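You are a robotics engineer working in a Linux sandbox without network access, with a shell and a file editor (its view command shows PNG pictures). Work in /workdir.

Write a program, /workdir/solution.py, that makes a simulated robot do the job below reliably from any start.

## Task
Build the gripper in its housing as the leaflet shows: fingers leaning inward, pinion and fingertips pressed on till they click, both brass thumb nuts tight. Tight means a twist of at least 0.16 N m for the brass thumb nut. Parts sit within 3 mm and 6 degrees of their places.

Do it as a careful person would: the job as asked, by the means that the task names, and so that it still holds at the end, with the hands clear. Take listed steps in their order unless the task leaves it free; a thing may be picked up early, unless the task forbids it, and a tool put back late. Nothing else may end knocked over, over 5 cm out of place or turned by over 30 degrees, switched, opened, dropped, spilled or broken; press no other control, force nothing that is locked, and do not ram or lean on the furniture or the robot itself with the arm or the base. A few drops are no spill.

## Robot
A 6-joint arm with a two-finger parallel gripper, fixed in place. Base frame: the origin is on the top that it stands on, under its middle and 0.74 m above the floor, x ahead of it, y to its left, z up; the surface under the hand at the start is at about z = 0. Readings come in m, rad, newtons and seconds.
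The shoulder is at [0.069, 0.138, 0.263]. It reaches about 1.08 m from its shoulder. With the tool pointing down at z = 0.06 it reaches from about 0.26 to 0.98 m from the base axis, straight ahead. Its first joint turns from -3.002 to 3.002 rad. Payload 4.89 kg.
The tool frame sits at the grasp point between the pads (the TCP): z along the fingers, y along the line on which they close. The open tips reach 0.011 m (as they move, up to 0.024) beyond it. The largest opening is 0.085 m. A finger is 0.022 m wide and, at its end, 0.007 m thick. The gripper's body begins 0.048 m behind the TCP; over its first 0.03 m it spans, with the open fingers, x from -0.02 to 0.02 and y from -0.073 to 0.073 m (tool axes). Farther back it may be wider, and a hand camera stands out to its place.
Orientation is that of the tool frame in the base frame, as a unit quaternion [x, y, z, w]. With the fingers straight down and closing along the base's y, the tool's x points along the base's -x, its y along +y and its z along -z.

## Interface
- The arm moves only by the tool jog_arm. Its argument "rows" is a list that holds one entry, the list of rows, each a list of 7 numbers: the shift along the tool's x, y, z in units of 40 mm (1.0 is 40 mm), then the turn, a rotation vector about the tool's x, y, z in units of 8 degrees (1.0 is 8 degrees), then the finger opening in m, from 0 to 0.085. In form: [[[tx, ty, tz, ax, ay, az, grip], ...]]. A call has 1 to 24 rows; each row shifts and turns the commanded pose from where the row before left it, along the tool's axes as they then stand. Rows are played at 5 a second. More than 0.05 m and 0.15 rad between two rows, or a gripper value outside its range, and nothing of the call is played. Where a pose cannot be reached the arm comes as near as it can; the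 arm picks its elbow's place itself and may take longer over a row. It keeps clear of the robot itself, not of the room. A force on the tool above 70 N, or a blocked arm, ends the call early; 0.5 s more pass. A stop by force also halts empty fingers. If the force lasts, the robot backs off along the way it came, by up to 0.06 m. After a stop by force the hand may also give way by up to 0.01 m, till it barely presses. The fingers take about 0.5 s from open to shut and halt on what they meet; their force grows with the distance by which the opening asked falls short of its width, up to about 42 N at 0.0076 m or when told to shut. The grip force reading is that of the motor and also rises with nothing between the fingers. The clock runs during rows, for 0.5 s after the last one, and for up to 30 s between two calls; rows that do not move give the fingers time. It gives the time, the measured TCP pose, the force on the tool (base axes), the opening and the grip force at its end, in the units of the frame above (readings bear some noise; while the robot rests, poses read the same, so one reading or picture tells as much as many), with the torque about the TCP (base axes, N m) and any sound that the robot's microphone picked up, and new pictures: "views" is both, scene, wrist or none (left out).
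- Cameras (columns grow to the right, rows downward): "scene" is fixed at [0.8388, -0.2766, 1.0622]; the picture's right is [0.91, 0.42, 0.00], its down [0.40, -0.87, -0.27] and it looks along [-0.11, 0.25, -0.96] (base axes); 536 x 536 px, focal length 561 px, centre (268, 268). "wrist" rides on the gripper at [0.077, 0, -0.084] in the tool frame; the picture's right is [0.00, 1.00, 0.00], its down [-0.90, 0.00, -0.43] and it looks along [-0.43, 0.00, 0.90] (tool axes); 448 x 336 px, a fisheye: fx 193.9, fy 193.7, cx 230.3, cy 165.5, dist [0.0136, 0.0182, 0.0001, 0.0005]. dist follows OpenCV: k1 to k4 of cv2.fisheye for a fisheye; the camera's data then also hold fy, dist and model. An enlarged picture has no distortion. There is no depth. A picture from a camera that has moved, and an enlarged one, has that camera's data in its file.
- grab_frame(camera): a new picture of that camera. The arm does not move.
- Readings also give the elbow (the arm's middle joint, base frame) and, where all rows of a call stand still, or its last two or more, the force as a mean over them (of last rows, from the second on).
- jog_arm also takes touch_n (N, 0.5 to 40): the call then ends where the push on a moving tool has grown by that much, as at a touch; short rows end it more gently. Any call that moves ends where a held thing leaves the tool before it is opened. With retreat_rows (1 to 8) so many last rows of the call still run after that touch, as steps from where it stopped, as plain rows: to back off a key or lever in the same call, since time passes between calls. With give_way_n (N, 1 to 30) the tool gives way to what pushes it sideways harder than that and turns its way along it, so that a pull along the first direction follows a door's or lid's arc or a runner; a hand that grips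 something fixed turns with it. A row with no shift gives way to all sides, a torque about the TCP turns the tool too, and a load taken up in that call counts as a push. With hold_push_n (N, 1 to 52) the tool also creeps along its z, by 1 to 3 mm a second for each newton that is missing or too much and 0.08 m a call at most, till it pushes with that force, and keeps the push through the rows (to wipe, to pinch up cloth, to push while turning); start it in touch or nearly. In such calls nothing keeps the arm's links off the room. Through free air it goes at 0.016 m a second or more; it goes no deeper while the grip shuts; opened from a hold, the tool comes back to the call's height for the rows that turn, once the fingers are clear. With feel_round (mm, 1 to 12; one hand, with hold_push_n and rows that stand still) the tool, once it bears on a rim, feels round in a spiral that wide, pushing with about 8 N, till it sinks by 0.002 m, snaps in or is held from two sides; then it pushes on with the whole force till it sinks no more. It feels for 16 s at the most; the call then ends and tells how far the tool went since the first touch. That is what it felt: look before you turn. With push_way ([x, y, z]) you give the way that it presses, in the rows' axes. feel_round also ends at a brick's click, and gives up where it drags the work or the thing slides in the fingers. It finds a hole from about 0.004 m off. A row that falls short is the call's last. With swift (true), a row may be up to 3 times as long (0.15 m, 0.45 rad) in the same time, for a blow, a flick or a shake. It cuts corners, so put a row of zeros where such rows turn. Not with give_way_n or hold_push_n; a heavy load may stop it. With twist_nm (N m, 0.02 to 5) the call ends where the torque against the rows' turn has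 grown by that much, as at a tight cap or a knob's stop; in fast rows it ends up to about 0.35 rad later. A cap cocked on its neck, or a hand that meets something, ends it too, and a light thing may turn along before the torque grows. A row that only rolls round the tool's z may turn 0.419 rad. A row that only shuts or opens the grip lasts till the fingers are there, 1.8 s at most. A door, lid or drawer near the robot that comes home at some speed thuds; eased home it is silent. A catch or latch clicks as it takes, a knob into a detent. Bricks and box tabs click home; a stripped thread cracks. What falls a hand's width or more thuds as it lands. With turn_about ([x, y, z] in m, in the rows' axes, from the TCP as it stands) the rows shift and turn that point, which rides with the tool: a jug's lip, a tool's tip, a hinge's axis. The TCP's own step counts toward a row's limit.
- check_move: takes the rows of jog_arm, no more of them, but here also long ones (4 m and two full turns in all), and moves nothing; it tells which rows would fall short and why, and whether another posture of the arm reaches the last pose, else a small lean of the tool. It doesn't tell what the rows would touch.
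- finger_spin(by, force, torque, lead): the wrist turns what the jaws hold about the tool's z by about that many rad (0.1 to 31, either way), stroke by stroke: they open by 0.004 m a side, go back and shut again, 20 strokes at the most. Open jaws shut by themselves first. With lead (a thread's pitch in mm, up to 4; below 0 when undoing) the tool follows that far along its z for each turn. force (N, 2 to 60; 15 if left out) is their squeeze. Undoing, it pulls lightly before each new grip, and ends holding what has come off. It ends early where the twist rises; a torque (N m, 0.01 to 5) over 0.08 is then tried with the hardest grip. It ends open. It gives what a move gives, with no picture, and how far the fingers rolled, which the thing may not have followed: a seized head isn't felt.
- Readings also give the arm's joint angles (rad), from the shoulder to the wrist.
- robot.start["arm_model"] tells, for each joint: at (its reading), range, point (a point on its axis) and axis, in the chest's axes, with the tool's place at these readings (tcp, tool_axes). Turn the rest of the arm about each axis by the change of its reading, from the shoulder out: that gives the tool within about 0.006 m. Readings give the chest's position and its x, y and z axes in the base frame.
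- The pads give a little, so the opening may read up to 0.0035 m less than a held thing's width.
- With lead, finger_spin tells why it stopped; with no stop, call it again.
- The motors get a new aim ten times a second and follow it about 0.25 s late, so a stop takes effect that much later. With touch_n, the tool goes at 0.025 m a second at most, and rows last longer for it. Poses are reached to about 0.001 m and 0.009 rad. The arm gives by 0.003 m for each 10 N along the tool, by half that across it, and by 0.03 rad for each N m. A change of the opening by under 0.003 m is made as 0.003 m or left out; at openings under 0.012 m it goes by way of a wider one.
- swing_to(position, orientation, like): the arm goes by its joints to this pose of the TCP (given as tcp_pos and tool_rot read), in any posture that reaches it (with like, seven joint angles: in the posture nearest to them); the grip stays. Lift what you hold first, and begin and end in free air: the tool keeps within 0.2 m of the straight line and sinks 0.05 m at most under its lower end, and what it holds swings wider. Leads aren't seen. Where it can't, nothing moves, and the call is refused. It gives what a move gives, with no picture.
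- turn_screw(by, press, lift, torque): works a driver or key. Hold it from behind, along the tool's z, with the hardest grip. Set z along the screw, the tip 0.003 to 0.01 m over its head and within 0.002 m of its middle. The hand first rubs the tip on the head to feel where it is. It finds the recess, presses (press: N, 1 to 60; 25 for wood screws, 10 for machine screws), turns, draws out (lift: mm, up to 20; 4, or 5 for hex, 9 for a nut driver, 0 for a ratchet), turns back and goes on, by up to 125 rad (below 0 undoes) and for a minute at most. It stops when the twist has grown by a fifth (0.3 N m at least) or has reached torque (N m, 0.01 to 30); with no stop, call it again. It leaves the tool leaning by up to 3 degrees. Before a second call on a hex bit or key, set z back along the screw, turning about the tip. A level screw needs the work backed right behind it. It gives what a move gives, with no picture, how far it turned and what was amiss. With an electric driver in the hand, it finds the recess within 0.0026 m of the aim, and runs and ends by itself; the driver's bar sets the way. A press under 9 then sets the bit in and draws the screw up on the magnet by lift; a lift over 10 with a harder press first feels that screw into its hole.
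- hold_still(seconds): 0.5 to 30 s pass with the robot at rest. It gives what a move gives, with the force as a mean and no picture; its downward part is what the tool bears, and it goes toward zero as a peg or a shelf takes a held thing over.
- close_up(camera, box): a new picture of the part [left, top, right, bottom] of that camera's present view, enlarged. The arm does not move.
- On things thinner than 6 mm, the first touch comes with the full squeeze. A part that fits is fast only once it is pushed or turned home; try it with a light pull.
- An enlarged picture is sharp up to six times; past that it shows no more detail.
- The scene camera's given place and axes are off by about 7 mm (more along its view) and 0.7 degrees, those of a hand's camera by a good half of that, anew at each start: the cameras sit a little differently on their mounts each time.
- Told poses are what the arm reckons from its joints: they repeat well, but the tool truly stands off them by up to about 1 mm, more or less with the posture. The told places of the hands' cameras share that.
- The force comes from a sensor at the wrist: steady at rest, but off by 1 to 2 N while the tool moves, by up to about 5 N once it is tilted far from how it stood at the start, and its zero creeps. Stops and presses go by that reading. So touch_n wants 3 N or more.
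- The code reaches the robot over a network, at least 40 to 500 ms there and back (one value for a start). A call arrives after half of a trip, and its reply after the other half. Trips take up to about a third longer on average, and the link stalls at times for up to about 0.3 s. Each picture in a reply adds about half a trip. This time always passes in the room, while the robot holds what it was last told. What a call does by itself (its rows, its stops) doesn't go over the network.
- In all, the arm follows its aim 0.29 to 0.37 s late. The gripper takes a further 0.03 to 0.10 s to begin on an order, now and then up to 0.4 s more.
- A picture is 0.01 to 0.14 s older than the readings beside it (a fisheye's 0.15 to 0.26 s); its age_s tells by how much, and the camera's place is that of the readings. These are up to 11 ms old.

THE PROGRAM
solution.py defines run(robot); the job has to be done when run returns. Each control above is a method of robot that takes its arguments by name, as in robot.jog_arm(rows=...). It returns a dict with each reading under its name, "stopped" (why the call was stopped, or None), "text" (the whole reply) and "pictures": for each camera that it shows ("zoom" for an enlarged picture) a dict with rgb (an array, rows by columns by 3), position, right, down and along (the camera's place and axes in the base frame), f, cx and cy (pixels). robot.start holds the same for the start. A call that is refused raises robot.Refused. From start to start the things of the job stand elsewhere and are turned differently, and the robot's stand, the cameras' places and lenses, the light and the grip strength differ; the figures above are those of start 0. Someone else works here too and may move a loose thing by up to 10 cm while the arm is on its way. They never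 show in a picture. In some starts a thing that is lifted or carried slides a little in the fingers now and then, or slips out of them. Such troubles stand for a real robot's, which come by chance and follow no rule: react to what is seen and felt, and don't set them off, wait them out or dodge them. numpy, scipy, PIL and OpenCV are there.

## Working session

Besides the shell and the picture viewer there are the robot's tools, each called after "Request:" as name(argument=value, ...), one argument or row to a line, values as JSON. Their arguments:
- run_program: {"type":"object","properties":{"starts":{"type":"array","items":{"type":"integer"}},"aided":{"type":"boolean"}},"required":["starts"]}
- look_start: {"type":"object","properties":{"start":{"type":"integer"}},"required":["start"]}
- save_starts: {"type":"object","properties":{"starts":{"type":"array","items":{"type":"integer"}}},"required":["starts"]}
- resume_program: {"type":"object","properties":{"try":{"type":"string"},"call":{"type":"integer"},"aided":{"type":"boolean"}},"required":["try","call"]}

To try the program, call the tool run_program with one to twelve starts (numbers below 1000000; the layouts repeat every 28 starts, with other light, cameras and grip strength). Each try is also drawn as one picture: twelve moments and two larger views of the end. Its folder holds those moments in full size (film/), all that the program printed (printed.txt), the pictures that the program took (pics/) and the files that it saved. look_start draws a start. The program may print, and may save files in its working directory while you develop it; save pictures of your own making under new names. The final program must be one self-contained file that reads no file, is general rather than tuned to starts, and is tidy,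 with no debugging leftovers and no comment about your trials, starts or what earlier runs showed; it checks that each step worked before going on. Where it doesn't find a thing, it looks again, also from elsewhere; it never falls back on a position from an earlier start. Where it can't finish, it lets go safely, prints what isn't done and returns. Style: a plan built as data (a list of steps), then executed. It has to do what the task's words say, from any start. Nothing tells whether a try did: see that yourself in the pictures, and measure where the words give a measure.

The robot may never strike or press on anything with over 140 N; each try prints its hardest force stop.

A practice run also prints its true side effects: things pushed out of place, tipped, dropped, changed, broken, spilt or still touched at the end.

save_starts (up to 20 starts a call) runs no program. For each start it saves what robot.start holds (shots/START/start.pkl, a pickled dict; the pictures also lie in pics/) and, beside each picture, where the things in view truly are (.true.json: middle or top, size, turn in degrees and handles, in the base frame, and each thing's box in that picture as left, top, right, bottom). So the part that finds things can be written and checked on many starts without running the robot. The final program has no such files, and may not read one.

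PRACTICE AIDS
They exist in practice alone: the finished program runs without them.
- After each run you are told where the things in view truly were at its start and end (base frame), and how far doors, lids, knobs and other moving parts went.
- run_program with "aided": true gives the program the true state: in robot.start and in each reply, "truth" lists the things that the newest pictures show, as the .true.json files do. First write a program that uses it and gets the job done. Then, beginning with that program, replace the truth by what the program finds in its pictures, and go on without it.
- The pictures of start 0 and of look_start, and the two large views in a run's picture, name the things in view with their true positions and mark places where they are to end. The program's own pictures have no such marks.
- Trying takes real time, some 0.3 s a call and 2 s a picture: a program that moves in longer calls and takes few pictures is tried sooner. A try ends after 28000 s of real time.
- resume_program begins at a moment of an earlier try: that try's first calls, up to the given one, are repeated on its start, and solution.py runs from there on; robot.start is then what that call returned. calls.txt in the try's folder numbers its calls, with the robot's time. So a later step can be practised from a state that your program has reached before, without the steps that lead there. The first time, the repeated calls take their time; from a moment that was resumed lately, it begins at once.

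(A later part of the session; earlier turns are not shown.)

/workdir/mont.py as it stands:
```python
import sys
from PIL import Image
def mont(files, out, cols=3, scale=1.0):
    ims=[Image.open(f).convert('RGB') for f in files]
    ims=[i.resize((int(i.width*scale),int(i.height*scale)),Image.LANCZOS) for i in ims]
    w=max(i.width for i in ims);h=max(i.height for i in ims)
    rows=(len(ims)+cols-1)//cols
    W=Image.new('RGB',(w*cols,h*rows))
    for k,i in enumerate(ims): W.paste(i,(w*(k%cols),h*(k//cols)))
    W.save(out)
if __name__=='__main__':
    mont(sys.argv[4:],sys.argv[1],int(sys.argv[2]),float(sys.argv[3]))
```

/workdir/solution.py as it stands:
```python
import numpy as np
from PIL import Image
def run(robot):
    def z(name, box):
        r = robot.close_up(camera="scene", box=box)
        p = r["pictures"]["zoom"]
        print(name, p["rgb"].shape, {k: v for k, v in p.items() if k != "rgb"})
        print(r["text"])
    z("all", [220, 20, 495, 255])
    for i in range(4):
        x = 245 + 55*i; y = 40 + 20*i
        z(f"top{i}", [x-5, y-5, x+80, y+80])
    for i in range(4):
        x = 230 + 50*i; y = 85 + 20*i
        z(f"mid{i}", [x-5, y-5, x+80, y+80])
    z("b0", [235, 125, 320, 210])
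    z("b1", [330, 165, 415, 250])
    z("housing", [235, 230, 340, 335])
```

View /workdir/runs/003_start0/film.png

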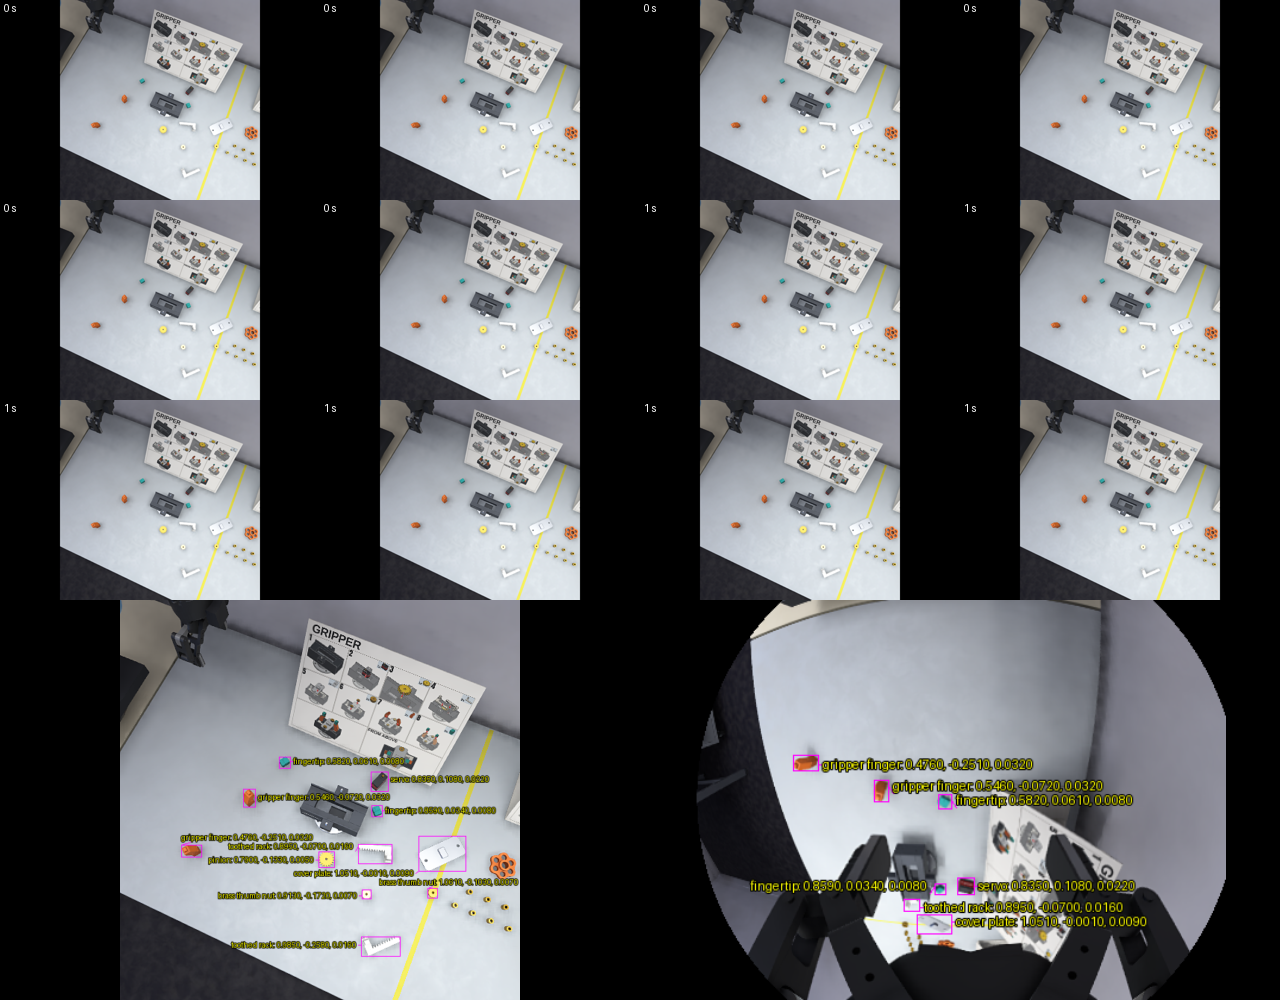

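```bash
cd /workdir; mkdir -p dev; cat > dev/base.py <<'EOF'
import numpy as np, pickle, json, cv2
from scipy.spatial.transform import Rotation as Rot
np.set_printoptions(precision=4, suppress=True, linewidth=170)
def unit(v):
    v=np.asarray(v,float); return v/np.linalg.norm(v)
def pose(R,p):
    T=np.eye(4); T[:3,:3]=R; T[:3,3]=p; return T
def rz(a): return Rot.from_rotvec([0,0,a]).as_matrix()
def ry(a): return Rot.from_rotvec([0,a,0]).as_matrix()
def rx(a): return Rot.from_rotvec([a,0,0]).as_matrix()
DOWN=np.diag([-1.,1,-1])
def tool_of(r): return pose(Rot.from_quat(r['tool_rot']).as_matrix(), r['tcp_pos'])
class Arm:
    def __init__(s,robot):
        s.r=robot; s.last=robot.start; s.grip=0.085; s.log=[]
    @property
    def T(s): return tool_of(s.last)
    def rows(s,A,B,step=0.04,turn=0.14,grip=None):
        rv=Rot.from_matrix(A[:3,:3].T@B[:3,:3]).as_rotvec(); d=B[:3,3]-A[:3,3]
        n=int(max(1,np.ceil(np.linalg.norm(d)/step),np.ceil(np.linalg.norm(rv)/turn)))
        out=[]
        for i in range(n):
            R=A[:3,:3]@Rot.from_rotvec(rv*i/n).as_matrix()
            out.append([*(R.T@d/n/0.04),*(rv/n/np.radians(8)),s.grip if grip is None else grip])
        return [[float(x) for x in r] for r in out]
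    def jog(s,rows,**k):
        for i in range(0,len(rows),24):
            s.last=s.r.jog_arm(rows=[rows[i:i+24]],**k)
            if s.last['stopped']: print('STOP',s.last['stopped']); break
        return s.last
    def go(s,B,step=0.04,turn=0.14,**k):
        return s.jog(s.rows(s.T,B,step,turn),**k)
    def err(s,B):
        T=s.T; return (T[:3,3]-B[:3,3])*1000, np.degrees(Rot.from_matrix(T[:3,:3]@B[:3,:3].T).as_rotvec())
    def fingers(s,g,n=3):
        s.grip=g; return s.jog([[0,0,0,0,0,0,g]]*n)
    def zoom(s,P,rad,tag='',cam='wrist'):
        st=s.r.start['pictures'][cam]
        R0=np.array([st['right'],st['down'],st['along']]).T
        C=pose(R0,st['position'])
        if cam=='wrist': C=s.T@np.linalg.inv(tool_of(s.r.start))@C
        q=C[:3,:3].T@(np.asarray(P)-C[:3,3])
        H,W=st['rgb'].shape[:2]
        if cam=='wrist':
            th=np.arctan2(np.hypot(q[0],q[1]),q[2]); k=st['dist']
            td=th*(1+k[0]*th**2+k[1]*th**4+k[2]*th**6+k[3]*th**8)
            u=np.array([st['cx'],st['cy']])+st['f']*td*q[:2]/max(1e-9,np.hypot(q[0],q[1]))
        else: u=np.array([st['cx'],st['cy']])+st['f']*q[:2]/q[2]
        h=max(st['f']*rad/np.linalg.norm(q),H/12); w=h*W/H
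        box=[max(0,u[0]-w),max(0,u[1]-h),min(W,u[0]+w),min(H,u[1]+h)]
        r=s.r.close_up(camera=cam,box=[int(round(b)) for b in box])
        p=dict(r['pictures']['zoom']); p['T']=s.T; p['tag']=tag; p['box']=box; p['cam']=cam; p['q']=s.last['joint angles']; p['gap']=s.last['finger_gap']
        s.log.append(p); return p
    def save(s,name): pickle.dump(s.log,open(name,'wb'))
EOF
cat > dev/e1.py <<'EOF'
def run(robot):
    a=Arm(robot)
    tr=robot.start['truth']; print(type(tr), str(tr)[:300])
    H=np.array([0.765,-0.02,0.06])
    for yaw in [0,1.57,-1.57,-3.0]:
        B=pose(rz(yaw)@DOWN,[H[0],H[1],0.16])
        r=a.go(B); print(a.err(B), r['joint angles'])
        if yaw==0: print(r['text']); print(r.keys())
        r=a.go(B); print(' 2nd',a.err(B))
        p=a.zoom(H,0.085,'housing'); print({k:v for k,v in p.items() if k not in('rgb','T')})
        p=a.zoom(H,0.04,'housing')
    robot.grab_frame(camera='wrist')
    a.zoom(a.T[:3,3]+[0,0,0.06],0.13,'grip','scene')
    a.save('e1.pkl')
EOF
cat dev/base.py dev/e1.py > solution.py
```

```text
(no output)
```

Request:
run_program(
  starts=[0],
  aided=true,
)

```text
start 0: the program ran to its end; ended at 18 s after 18 calls; force stops 0; side effects: none; picture: runs/004_start0/film.png
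truly, at the start (base frame, m): servo middle [0.835, 0.108, 0.022], turned -110.0 degrees; toothed rack middle [0.985, -0.258, 0.016], turned 47.0 degrees; gripper finger middle [0.546, -0.072, 0.032], turned 69.0 degrees; toothed rack middle [0.895, -0.07, 0.016], turned -162.0 degrees; gripper finger middle [0.476, -0.251, 0.032], turned -125.0 degrees; cover plate middle [1.051, -0.001, 0.009], turned -42.0 degrees; pinion middle [0.79, -0.133, 0.005], turned -107.0 degrees; fingertip middle [0.582, 0.061, 0.008], turned 58.0 degrees; fingertip middle [0.859, 0.034, 0.008], turned 134.0 degrees; brass thumb nut middle [0.913, -0.172, 0.007], turned 144.0 degrees; brass thumb nut middle [1.061, -0.103, 0.007], turned 143.0 degrees
truly, at the end (base frame, m): servo middle [0.835, 0.108, 0.022], turned -110.0 degrees; toothed rack middle [0.985, -0.258, 0.016], turned 47.0 degrees; gripper finger middle [0.546, -0.072, 0.032], turned 69.0 degrees; toothed rack middle [0.895, -0.07, 0.016], turned -162.0 degrees; gripper finger middle [0.476, -0.251, 0.032], turned -125.0 degrees; cover plate middle [1.051, -0.001, 0.009], turned -42.0 degrees; pinion middle [0.79, -0.133, 0.005], turned -107.0 degrees; fingertip middle [0.582, 0.061, 0.008], turned 58.0 degrees; fingertip middle [0.859, 0.034, 0.008], turned 134.0 degrees; brass thumb nut middle [0.913, -0.172, 0.007], turned 144.0 degrees; brass thumb nut middle [1.061, -0.103, 0.007], turned 143.0 degrees; leaflet middle [0.757, 0.256, 0.133], turned -1.0 degrees; roller middle [1.12, -0.11, 0.008], turned 0.0 degrees; roller middle [1.143, -0.065, 0.008], turned 0.0 degrees; roller middle [1.165, -0.11, 0.008], turned 0.0 degrees
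'pictures'])
 2nd (array([-0.5, -0.1,  0. ]), array([0., 0., 0.]))
{'position': array([ 0.6876, -0.0197,  0.2449]), 'right': array([0.0005, 1.    , 0.0012]), 'down': array([ 0.9028, -0.001 ,  0.4301]), 'along': array([ 0.4301,  0.0009, -0.9028]), 'f': 328.1, 'cx': 225.8, 'cy': 245.6, 'age_s': 0.198, 'tag': 'housing', 'box': [np.float64(120.20846801813668), np.float64(73.83310816664611), np.float64(339.3582512745363), np.float64(238.19544560894582)], 'cam': 'wrist', 'q': [-0.22, 0.644, 0.0, 1.464, 2.108, 1.571, -0.22], 'gap': 0.0851}
(array([-0.5,  0.1, -0.3]), array([ 0.0809, -0.2432,  0.2077])) [-0.22, 0.644, 0.0, 1.468, 2.114, 1.569, -1.794]
 2nd (array([-0.4,  0.1,  0.1]), array([ 0.0809, -0.2432,  0.0456]))
{'position': array([ 0.7642, -0.0963,  0.245 ]), 'right': array([-1.    ,  0.0001, -0.0026]), 'down': array([-0.0011,  0.9014,  0.4329]), 'along': array([ 0.0024,  0.4329, -0.9014]), 'f': 327.4, 'cx': 225.9, 'cy': 246.8, 'age_s': 0.186, 'tag': 'housing', 'box': [np.float64(120.02977552368583), np.float64(73.05489341514219), np.float64(339.38866894400917), np.float64(237.57406348038467)], 'cam': 'wrist', 'q': [-0.22, 0.644, 0.0, 1.466, 2.114, 1.569, -1.792], 'gap': 0.0851}
(array([ 0.7, -0.3,  0.6]), array([-0.2431,  0.4048, -0.1266])) [-0.216, 0.649, 0.0, 1.452, 2.094, 1.576, 1.356]
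 2nd (array([-1. ,  0.4, -0.5]), array([ 0.    ,  0.    , -0.2077]))
{'position': array([0.7639, 0.0577, 0.2448]), 'right': array([ 1.    , -0.0013, -0.0002]), 'down': array([-0.0011, -0.9032,  0.4293]), 'along': array([-0.0008, -0.4293, -0.9032]), 'f': 326.3, 'cx': 222.0, 'cy': 245.5, 'age_s': 0.198, 'tag': 'housing', 'box': [np.float64(120.80711131713963), np.float64(73.72082825424052), np.float64(340.50550764486655), np.float64(238.49462550003568)], 'cam': 'wrist', 'q': [-0.22, 0.644, 0.0, 1.466, 2.11, 1.571, 1.353], 'gap': 0.0851}
(array([ 0.3, -0.9, -0.6]), array([0.1062, 0.1224, 0.3771])) [-0.222, 0.648, 0.0, 1.461, 2.107, 1.569, 2.773]
 2nd (array([0.8, 0.4, 0.5]), array([0.1061, 0.1223, 0.0259]))
{'position': array([ 0.8418, -0.0081,  0.2454]), 'right': array([ 0.1395, -0.9902, -0.0027]), 'down': array([-0.8931, -0.127 ,  0.4315]), 'along': array([-0.4276, -0.0578, -0.9021]), 'f': 330.0, 'cx': 224.6, 'cy': 245.6, 'age_s': 0.186, 'tag': 'housing', 'box': [np.float64(120.87838824332313), np.float64(74.00556960555318), np.float64(339.4569415921468), np.float64(237.9394846171709)], 'cam': 'wrist', 'q': [-0.218, 0.648, 0.0, 1.457, 2.103, 1.569, 2.782], 'gap': 0.0851}
```

```bash
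cd /workdir; head -c 2200 runs/004_start0/printed.txt; ls runs/004_start0 runs/004_start0/pics | tr '\n' ' '; python3 mont.py pics/m2.png 4 1 $(ls runs/004_start0/pics/*.png | tail -n +3)
```

```text
<class 'list'> [{'name': 'servo', 'centre': [0.835, 0.108, 0.022], 'size': [0.04, 0.02, 0.044], 'yaw': -110.0, 'tilt': 0, 'foot_top_z': [0.0, 0.044]}, {'name': 'toothed rack', 'centre': [0.985, -0.258, 0.016], 'size': [0.083, 0.041, 0.032], 'yaw': 47.0, 'tilt': 0, 'foot_top_z': [0.0, 0.032]}, {'name': 'gripper fin
(array([0.8, 0.2, 0. ]), array([0.    , 0.2292, 0.    ])) [-0.218, 0.648, 0.0, 1.456, 2.101, 1.571, -0.218]
time_s: 2.9
tcp_pos: [0.7658, -0.0198, 0.16]
tool_rot: [0.0, 1.0, 0.0, -0.002]
force: [-0.1, -0.2, -0.1]
torque: [0.02, -0.02, 0.01]
finger_gap: 0.0851
grasp_force: 0.1
joint angles: [-0.218, 0.648, 0.0, 1.456, 2.101, 1.571, -0.218]
elbow: [0.3121, -0.0488, 0.6021]
joints allow a turn about the tool's z of: [3.142, -2.793]
chest position: [0.0003, 0.0001, 0.2628]
chest axes: [[1.0, -0.0001, 0.0], [0.0001, 1.0, 0.0], [0.0, 0.0, 1.0]]
dict_keys(['stopped', 'text', 'time_s', 'tcp_pos', 'tool_rot', 'force', 'torque', 'finger_gap', 'grasp_force', 'joint angles', 'elbow', "joints allow a turn about the tool's z of", 'chest position', 'chest axes', 'truth', 'pictures'])
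 2nd (array([-0.5, -0.1,  0. ]), array([0., 0., 0.]))
{'position': array([ 0.6876, -0.0197,  0.2449]), 'right': array([0.0005, 1.    , 0.0012]), 'down': array([ 0.9028, -0.001 ,  0.4301]), 'along': array([ 0.4301,  0.0009, -0.9028]), 'f': 328.1, 'cx': 225.8, 'cy': 245.6, 'age_s': 0.198, 'tag': 'housing', 'box': [np.float64(120.20846801813668), np.float64(73.83310816664611), np.float64(339.3582512745363), np.float64(238.19544560894582)], 'cam': 'wrist', 'q': [-0.22, 0.644, 0.0, 1.464, 2.108, 1.571, -0.22], 'gap': 0.0851}
(array([-0.5,  0.1, -0.3]), array([ 0.0809, -0.2432,  0.2077])) [-0.22, 0.644, 0.0, 1.468, 2.114, 1.569, -1.794]
 2nd (array([-0.4,  0.1,  0.1]), array([ 0.0809, -0.2432,  0.0456]))
{'position': array([ 0.7642, -0.0963,  0.245 ]), 'right': array([-1.    ,  0.0001, -0.0026]), 'down': array([-0.0011,  0.9014,  0.4329]), 'along': array([ 0.0024,  0.4329, -0.9014]), 'f': 327.4, 'cx': 225.9, 'cy': 246.8, 'age_s': 0.186, 'tag': 'housing', 'box': [np.float64(120.02977552368583), np.float64(73.05489341514219), np.float64(339.38866894400917), np.float64(237.57406348038467)], 'cam'runs/004_start0: calls.txt e1.pkl film film.png pics printed.txt solution.py  runs/004_start0/pics: 000_scene.json 000_scene.png 000_wrist.json 000_wrist.png 003_zoom.json 003_zoom.png 004_zoom.json 004_zoom.png 008_zoom.json 008_zoom.png 009_zoom.json 009_zoom.png 013_zoom.json 013_zoom.png 014_zoom.json 014_zoom.png 017_zoom.json 017_zoom.png 018_zoom.json 018_zoom.png 019_wrist.json 019_wrist.png 020_zoom.json 020_zoom.png 
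```

View /workdir/pics/m2.png

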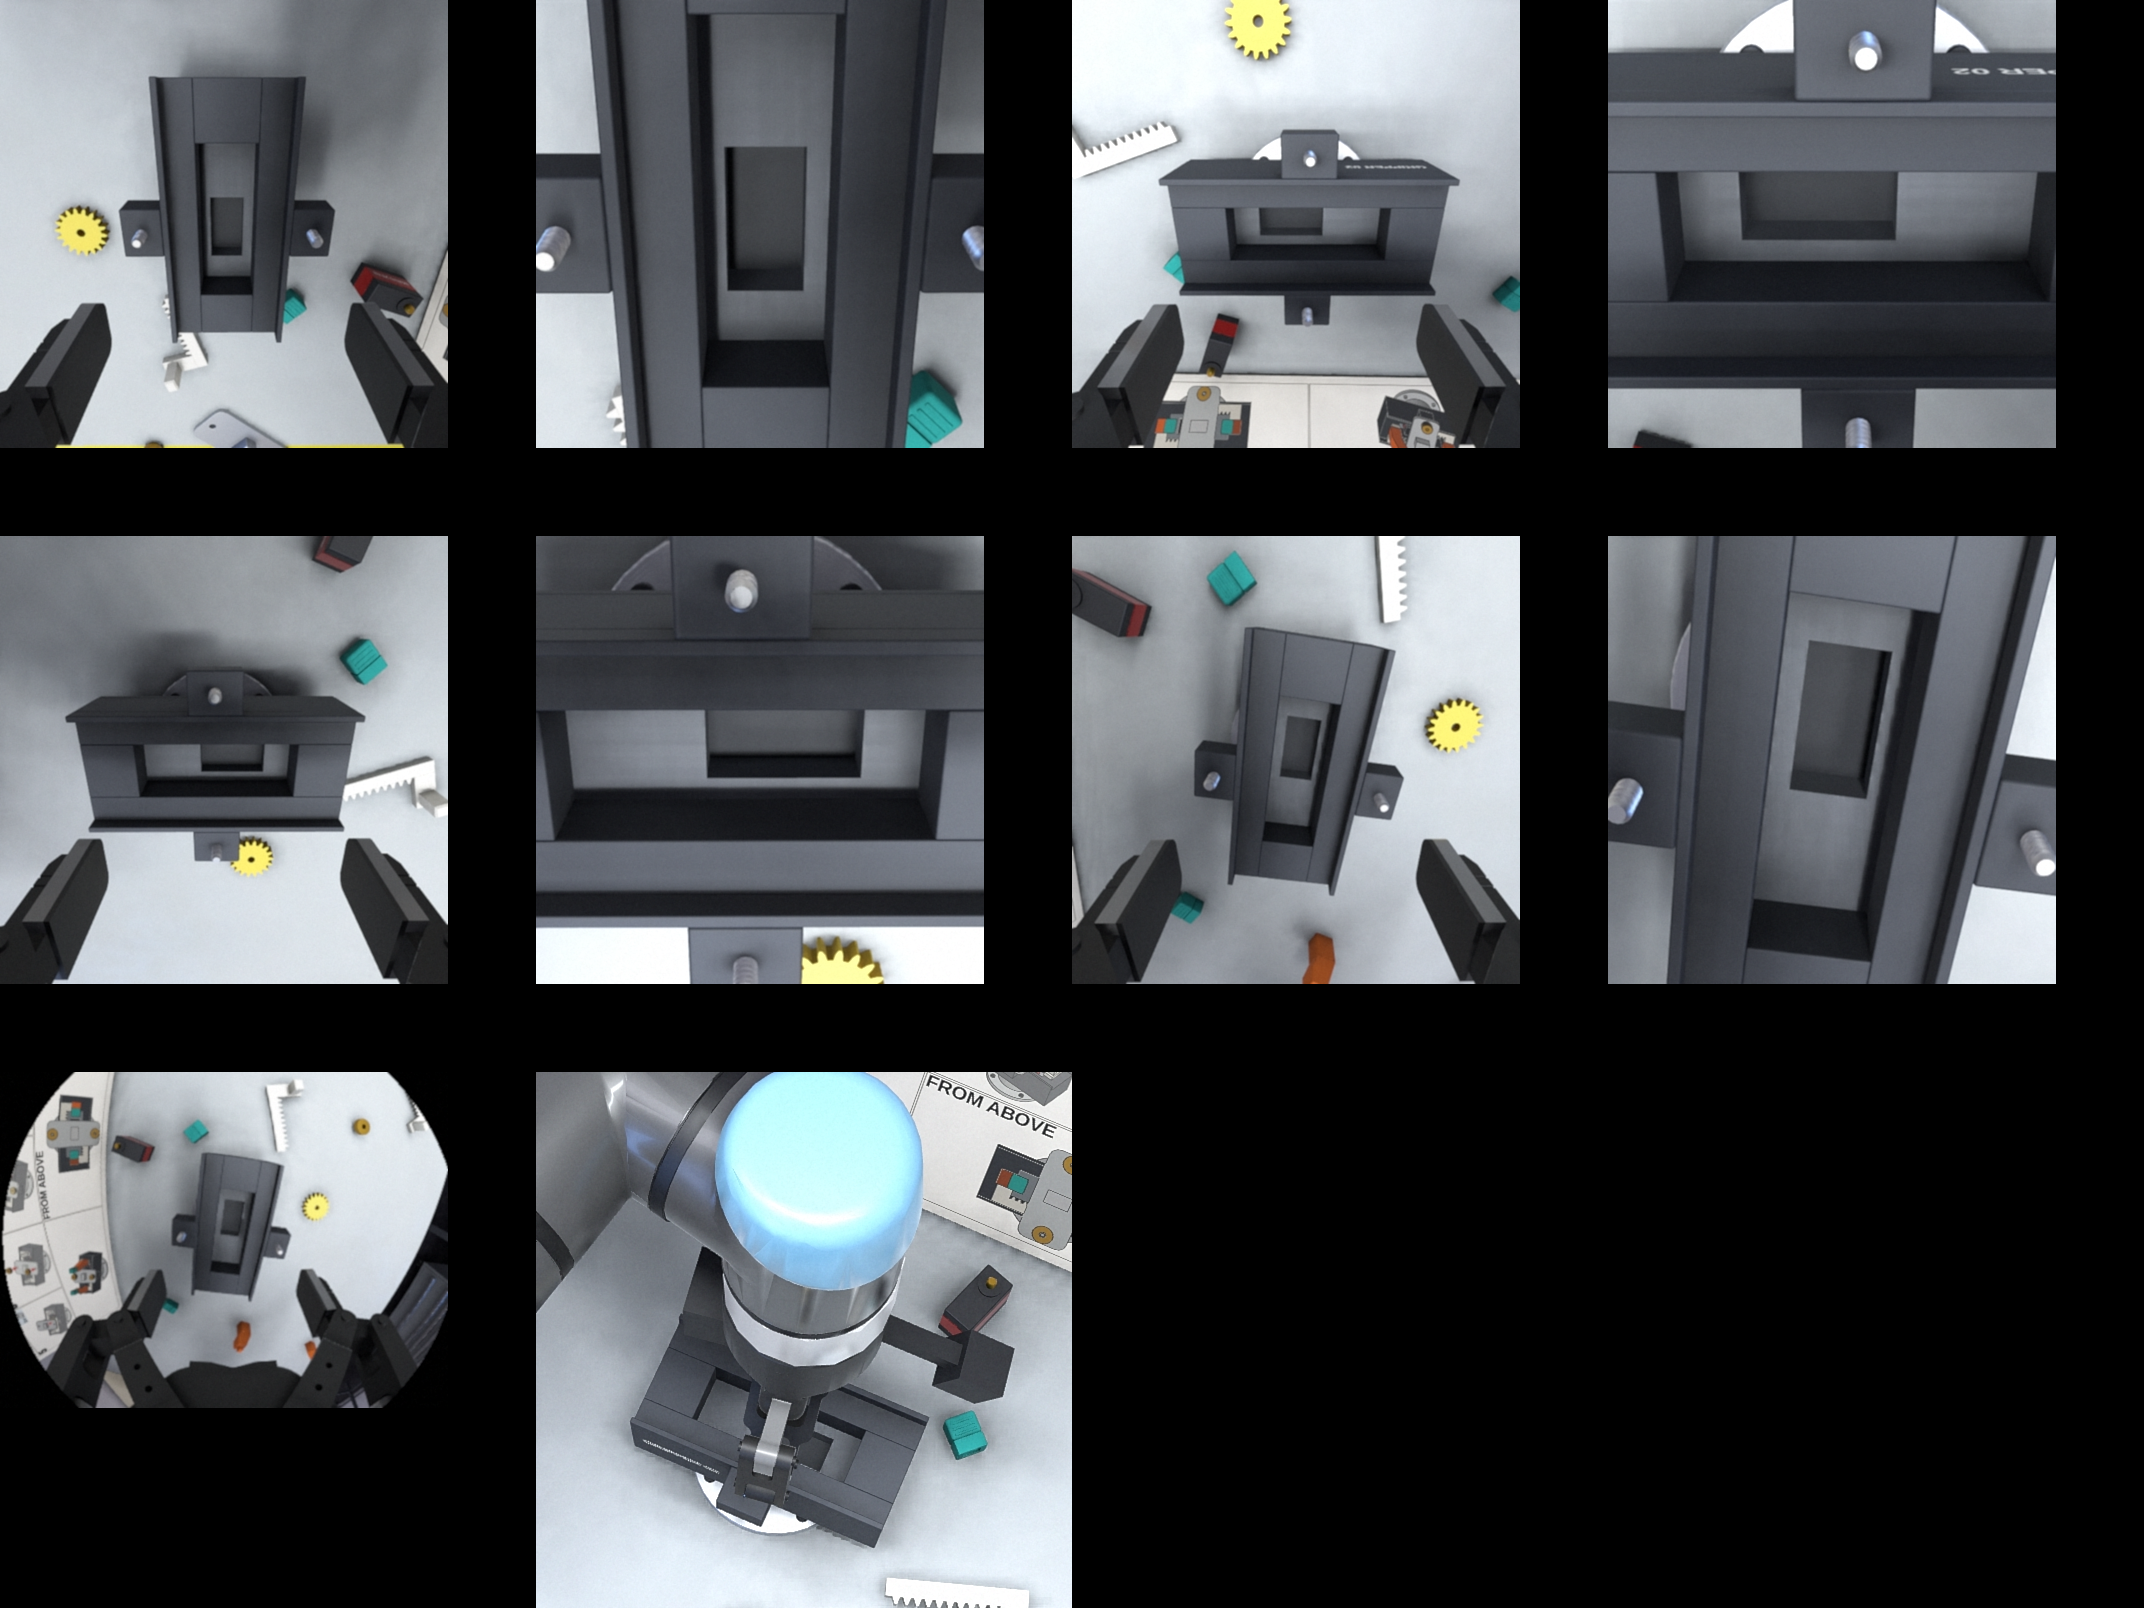

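```bash
cd /workdir; cat >> dev/base.py <<'EOF'
CAMT=np.array([0.077,0,-0.084]); CAMZ=unit([-0.43,0,0.903])
def viewpose(P,az,tilt,dist):
    R=rz(az)@ry(-tilt)@DOWN
    return pose(R,np.asarray(P)-R@(CAMT+CAMZ*dist))
def reach(T):
    z=T[:3,2]; P5=T[:3,3]-0.242*z-[0.06,0,0.263]
    q1=np.arctan2(P5[1],P5[0])-np.arcsin(0.134/np.hypot(P5[0],P5[1]))
    a=np.array([-np.sin(q1),np.cos(q1),0]); b=unit(np.cross(z,a))
    P4=P5-0.1*b-0.134*a
    return np.linalg.norm(P4)
EOF
sed -i 's/w=h\*W\/H/w=h/' dev/base.py
cat > dev/e2.py <<'EOF'
def run(robot):
    a=Arm(robot)
    tr=robot.start['truth']
    seen=set()
    def look(P,az,tilt,dist,rad,tag):
        B=viewpose(P,az,tilt,dist)
        if reach(B)>0.80: print('skip',tag,az,tilt); return
        T=a.T; 
        M=B.copy(); M[2,3]=max(M[2,3],0.17); U=T.copy(); U[2,3]=max(U[2,3],0.17)
        rows=a.rows(T,U)
        y0=np.arctan2(-T[1,0],-T[0,0])
        if abs(az-y0)>2.5:
            Q=pose(rz((az+y0)/2)@DOWN,(U[:3,3]+M[:3,3])/2); rows+=a.rows(U,Q); U=Q
        rows+=a.rows(U,M)+a.rows(M,B)+[[0]*6+[a.grip]]*4
        a.jog(rows)
        a.zoom(P,rad,tag)
    H=np.array([0.705,0.03,0.06])
    for az in [-2.4,-1.2,0,1.2,2.4]:
        look(H,az,0,0.2,0.1,'housing')
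    for az in [2.0,0.6,-0.8,-2.2]:
        look(H,az,0.45,0.22,0.1,'housing')
    k=0
    for t in tr:
        n=t['name']
        if n in seen and n not in('fingertip',): continue
        if n=='toothed rack' and t['centre'][1]>0: continue
        if n=='gripper finger' and t['centre'][1]>0: continue
        seen.add(n)
        rad={'cover plate':0.07,'toothed rack':0.055,'gripper finger':0.045,'servo':0.04}.get(n,0.025)
        azs=[(-2.4,0.0),(-1.2,0.5),(0,0.0),(0.01,0.6),(1.3,0.5),(2.5,0.3)]
        for az,ti in (azs if k%2==0 else azs[::-1]):
            look(t['centre'],az,ti,0.21+0.2*ti*0.4,rad,n)
        k+=1
    a.save('e2.pkl')
EOF
cat dev/base.py dev/e2.py > solution.py
python3 - <<'EOF'
import pickle,numpy as np
s=pickle.load(open('/workdir/shots/8/start.pkl','rb')); p=s['pictures']['scene']
u,v=272/0.8,218/0.8
d=p['along']+p['right']*(u-p['cx'])/p['f']+p['down']*(v-p['cy'])/p['f']
print(p['position']+d*(0.06-p['position'][2])/d[2])
EOF
```

```text
[0.71486288 0.03485304 0.06      ]
```

Request:
run_program(
  starts=[8],
  aided=true,
)

```text
start 8: the program ran to its end; ended at 255 s after 108 calls; force stops 0; side effects: none; picture: runs/005_start8/film.png
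truly, at the start (base frame, m): servo middle [0.573, -0.185, 0.022], turned -48.0 degrees; toothed rack middle [0.743, 0.135, 0.016], turned 19.0 degrees; gripper finger middle [0.76, -0.048, 0.032], turned -69.0 degrees; toothed rack middle [0.873, -0.154, 0.016], turned 96.0 degrees; gripper finger middle [0.625, 0.1, 0.032], turned -5.0 degrees; cover plate middle [0.861, 0.01, 0.009], turned 170.0 degrees; pinion middle [0.588, -0.119, 0.005], turned 111.0 degrees; fingertip middle [0.814, -0.11, 0.008], turned -147.0 degrees; fingertip middle [0.625, -0.038, 0.008], turned 19.0 degrees; brass thumb nut middle [0.887, 0.11, 0.007], turned -132.0 degrees; brass thumb nut middle [0.952, -0.032, 0.007], turned -110.0 degrees
truly, at the end (base frame, m): servo middle [0.573, -0.185, 0.022], turned -48.0 degrees; toothed rack middle [0.743, 0.135, 0.016], turned 19.0 degrees; gripper finger middle [0.76, -0.048, 0.032], turned -69.0 degrees; toothed rack middle [0.873, -0.154, 0.016], turned 96.0 degrees; gripper finger middle [0.625, 0.1, 0.032], turned -5.0 degrees; cover plate middle [0.861, 0.01, 0.009], turned 170.0 degrees; pinion middle [0.588, -0.119, 0.005], turned 111.0 degrees; fingertip middle [0.814, -0.11, 0.008], turned -147.0 degrees; fingertip middle [0.625, -0.038, 0.008], turned 19.0 degrees; brass thumb nut middle [0.887, 0.11, 0.007], turned -132.0 degrees; brass thumb nut middle [0.952, -0.032, 0.007], turned -110.0 degrees; roller middle [1.093, -0.015, 0.008], turned 0.0 degrees; roller middle [1.07, -0.06, 0.008], turned 0.0 degrees; lobed disc middle [1.15, 0.08, 0.01], turned 12.0 degrees; leaflet middle [0.702, 0.329, 0.133], turned 2.0 degrees; roller middle [1.138, -0.015, 0.008], turned 0.0 degrees
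skip toothed rack 2.5 0.3
skip cover plate 2.5 0.3
skip brass thumb nut 2.5 0.3
```

```bash
cd /workdir; python3 - <<'EOF'
import pickle,numpy as np
from PIL import Image, ImageDraw
L=pickle.load(open('runs/005_start8/e2.pkl','rb'))
print([(i,p['tag'][-6:]) for i,p in enumerate(L)])
def m(idx,out,cols):
    W=Image.new('RGB',(448*cols,448*((len(idx)+cols-1)//cols)))
    for k,i in enumerate(idx):
        im=Image.fromarray(L[i]['rgb']); ImageDraw.Draw(im).text((4,4),str(i),fill=(255,0,0)); W.paste(im,(448*(k%cols),448*(k//cols)))
    W.save(out)
m(range(9,9+17),'pics/m1.png',4)
m(range(26,len(L)),'pics/m2.png',6)
EOF
```

```text
[(0, 'ousing'), (1, 'ousing'), (2, 'ousing'), (3, 'ousing'), (4, 'ousing'), (5, 'ousing'), (6, 'ousing'), (7, 'ousing'), (8, 'ousing'), (9, 'servo'), (10, 'servo'), (11, 'servo'), (12, 'servo'), (13, 'servo'), (14, 'servo'), (15, 'finger'), (16, 'finger'), (17, 'finger'), (18, 'finger'), (19, 'finger'), (20, 'finger'), (21, 'd rack'), (22, 'd rack'), (23, 'd rack'), (24, 'd rack'), (25, 'd rack'), (26, ' plate'), (27, ' plate'), (28, ' plate'), (29, ' plate'), (30, ' plate'), (31, 'pinion'), (32, 'pinion'), (33, 'pinion'), (34, 'pinion'), (35, 'pinion'), (36, 'pinion'), (37, 'gertip'), (38, 'gertip'), (39, 'gertip'), (40, 'gertip'), (41, 'gertip'), (42, 'gertip'), (43, 'gertip'), (44, 'gertip'), (45, 'gertip'), (46, 'gertip'), (47, 'gertip'), (48, 'gertip'), (49, 'mb nut'), (50, 'mb nut'), (51, 'mb nut'), (52, 'mb nut'), (53, 'mb nut')]
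```

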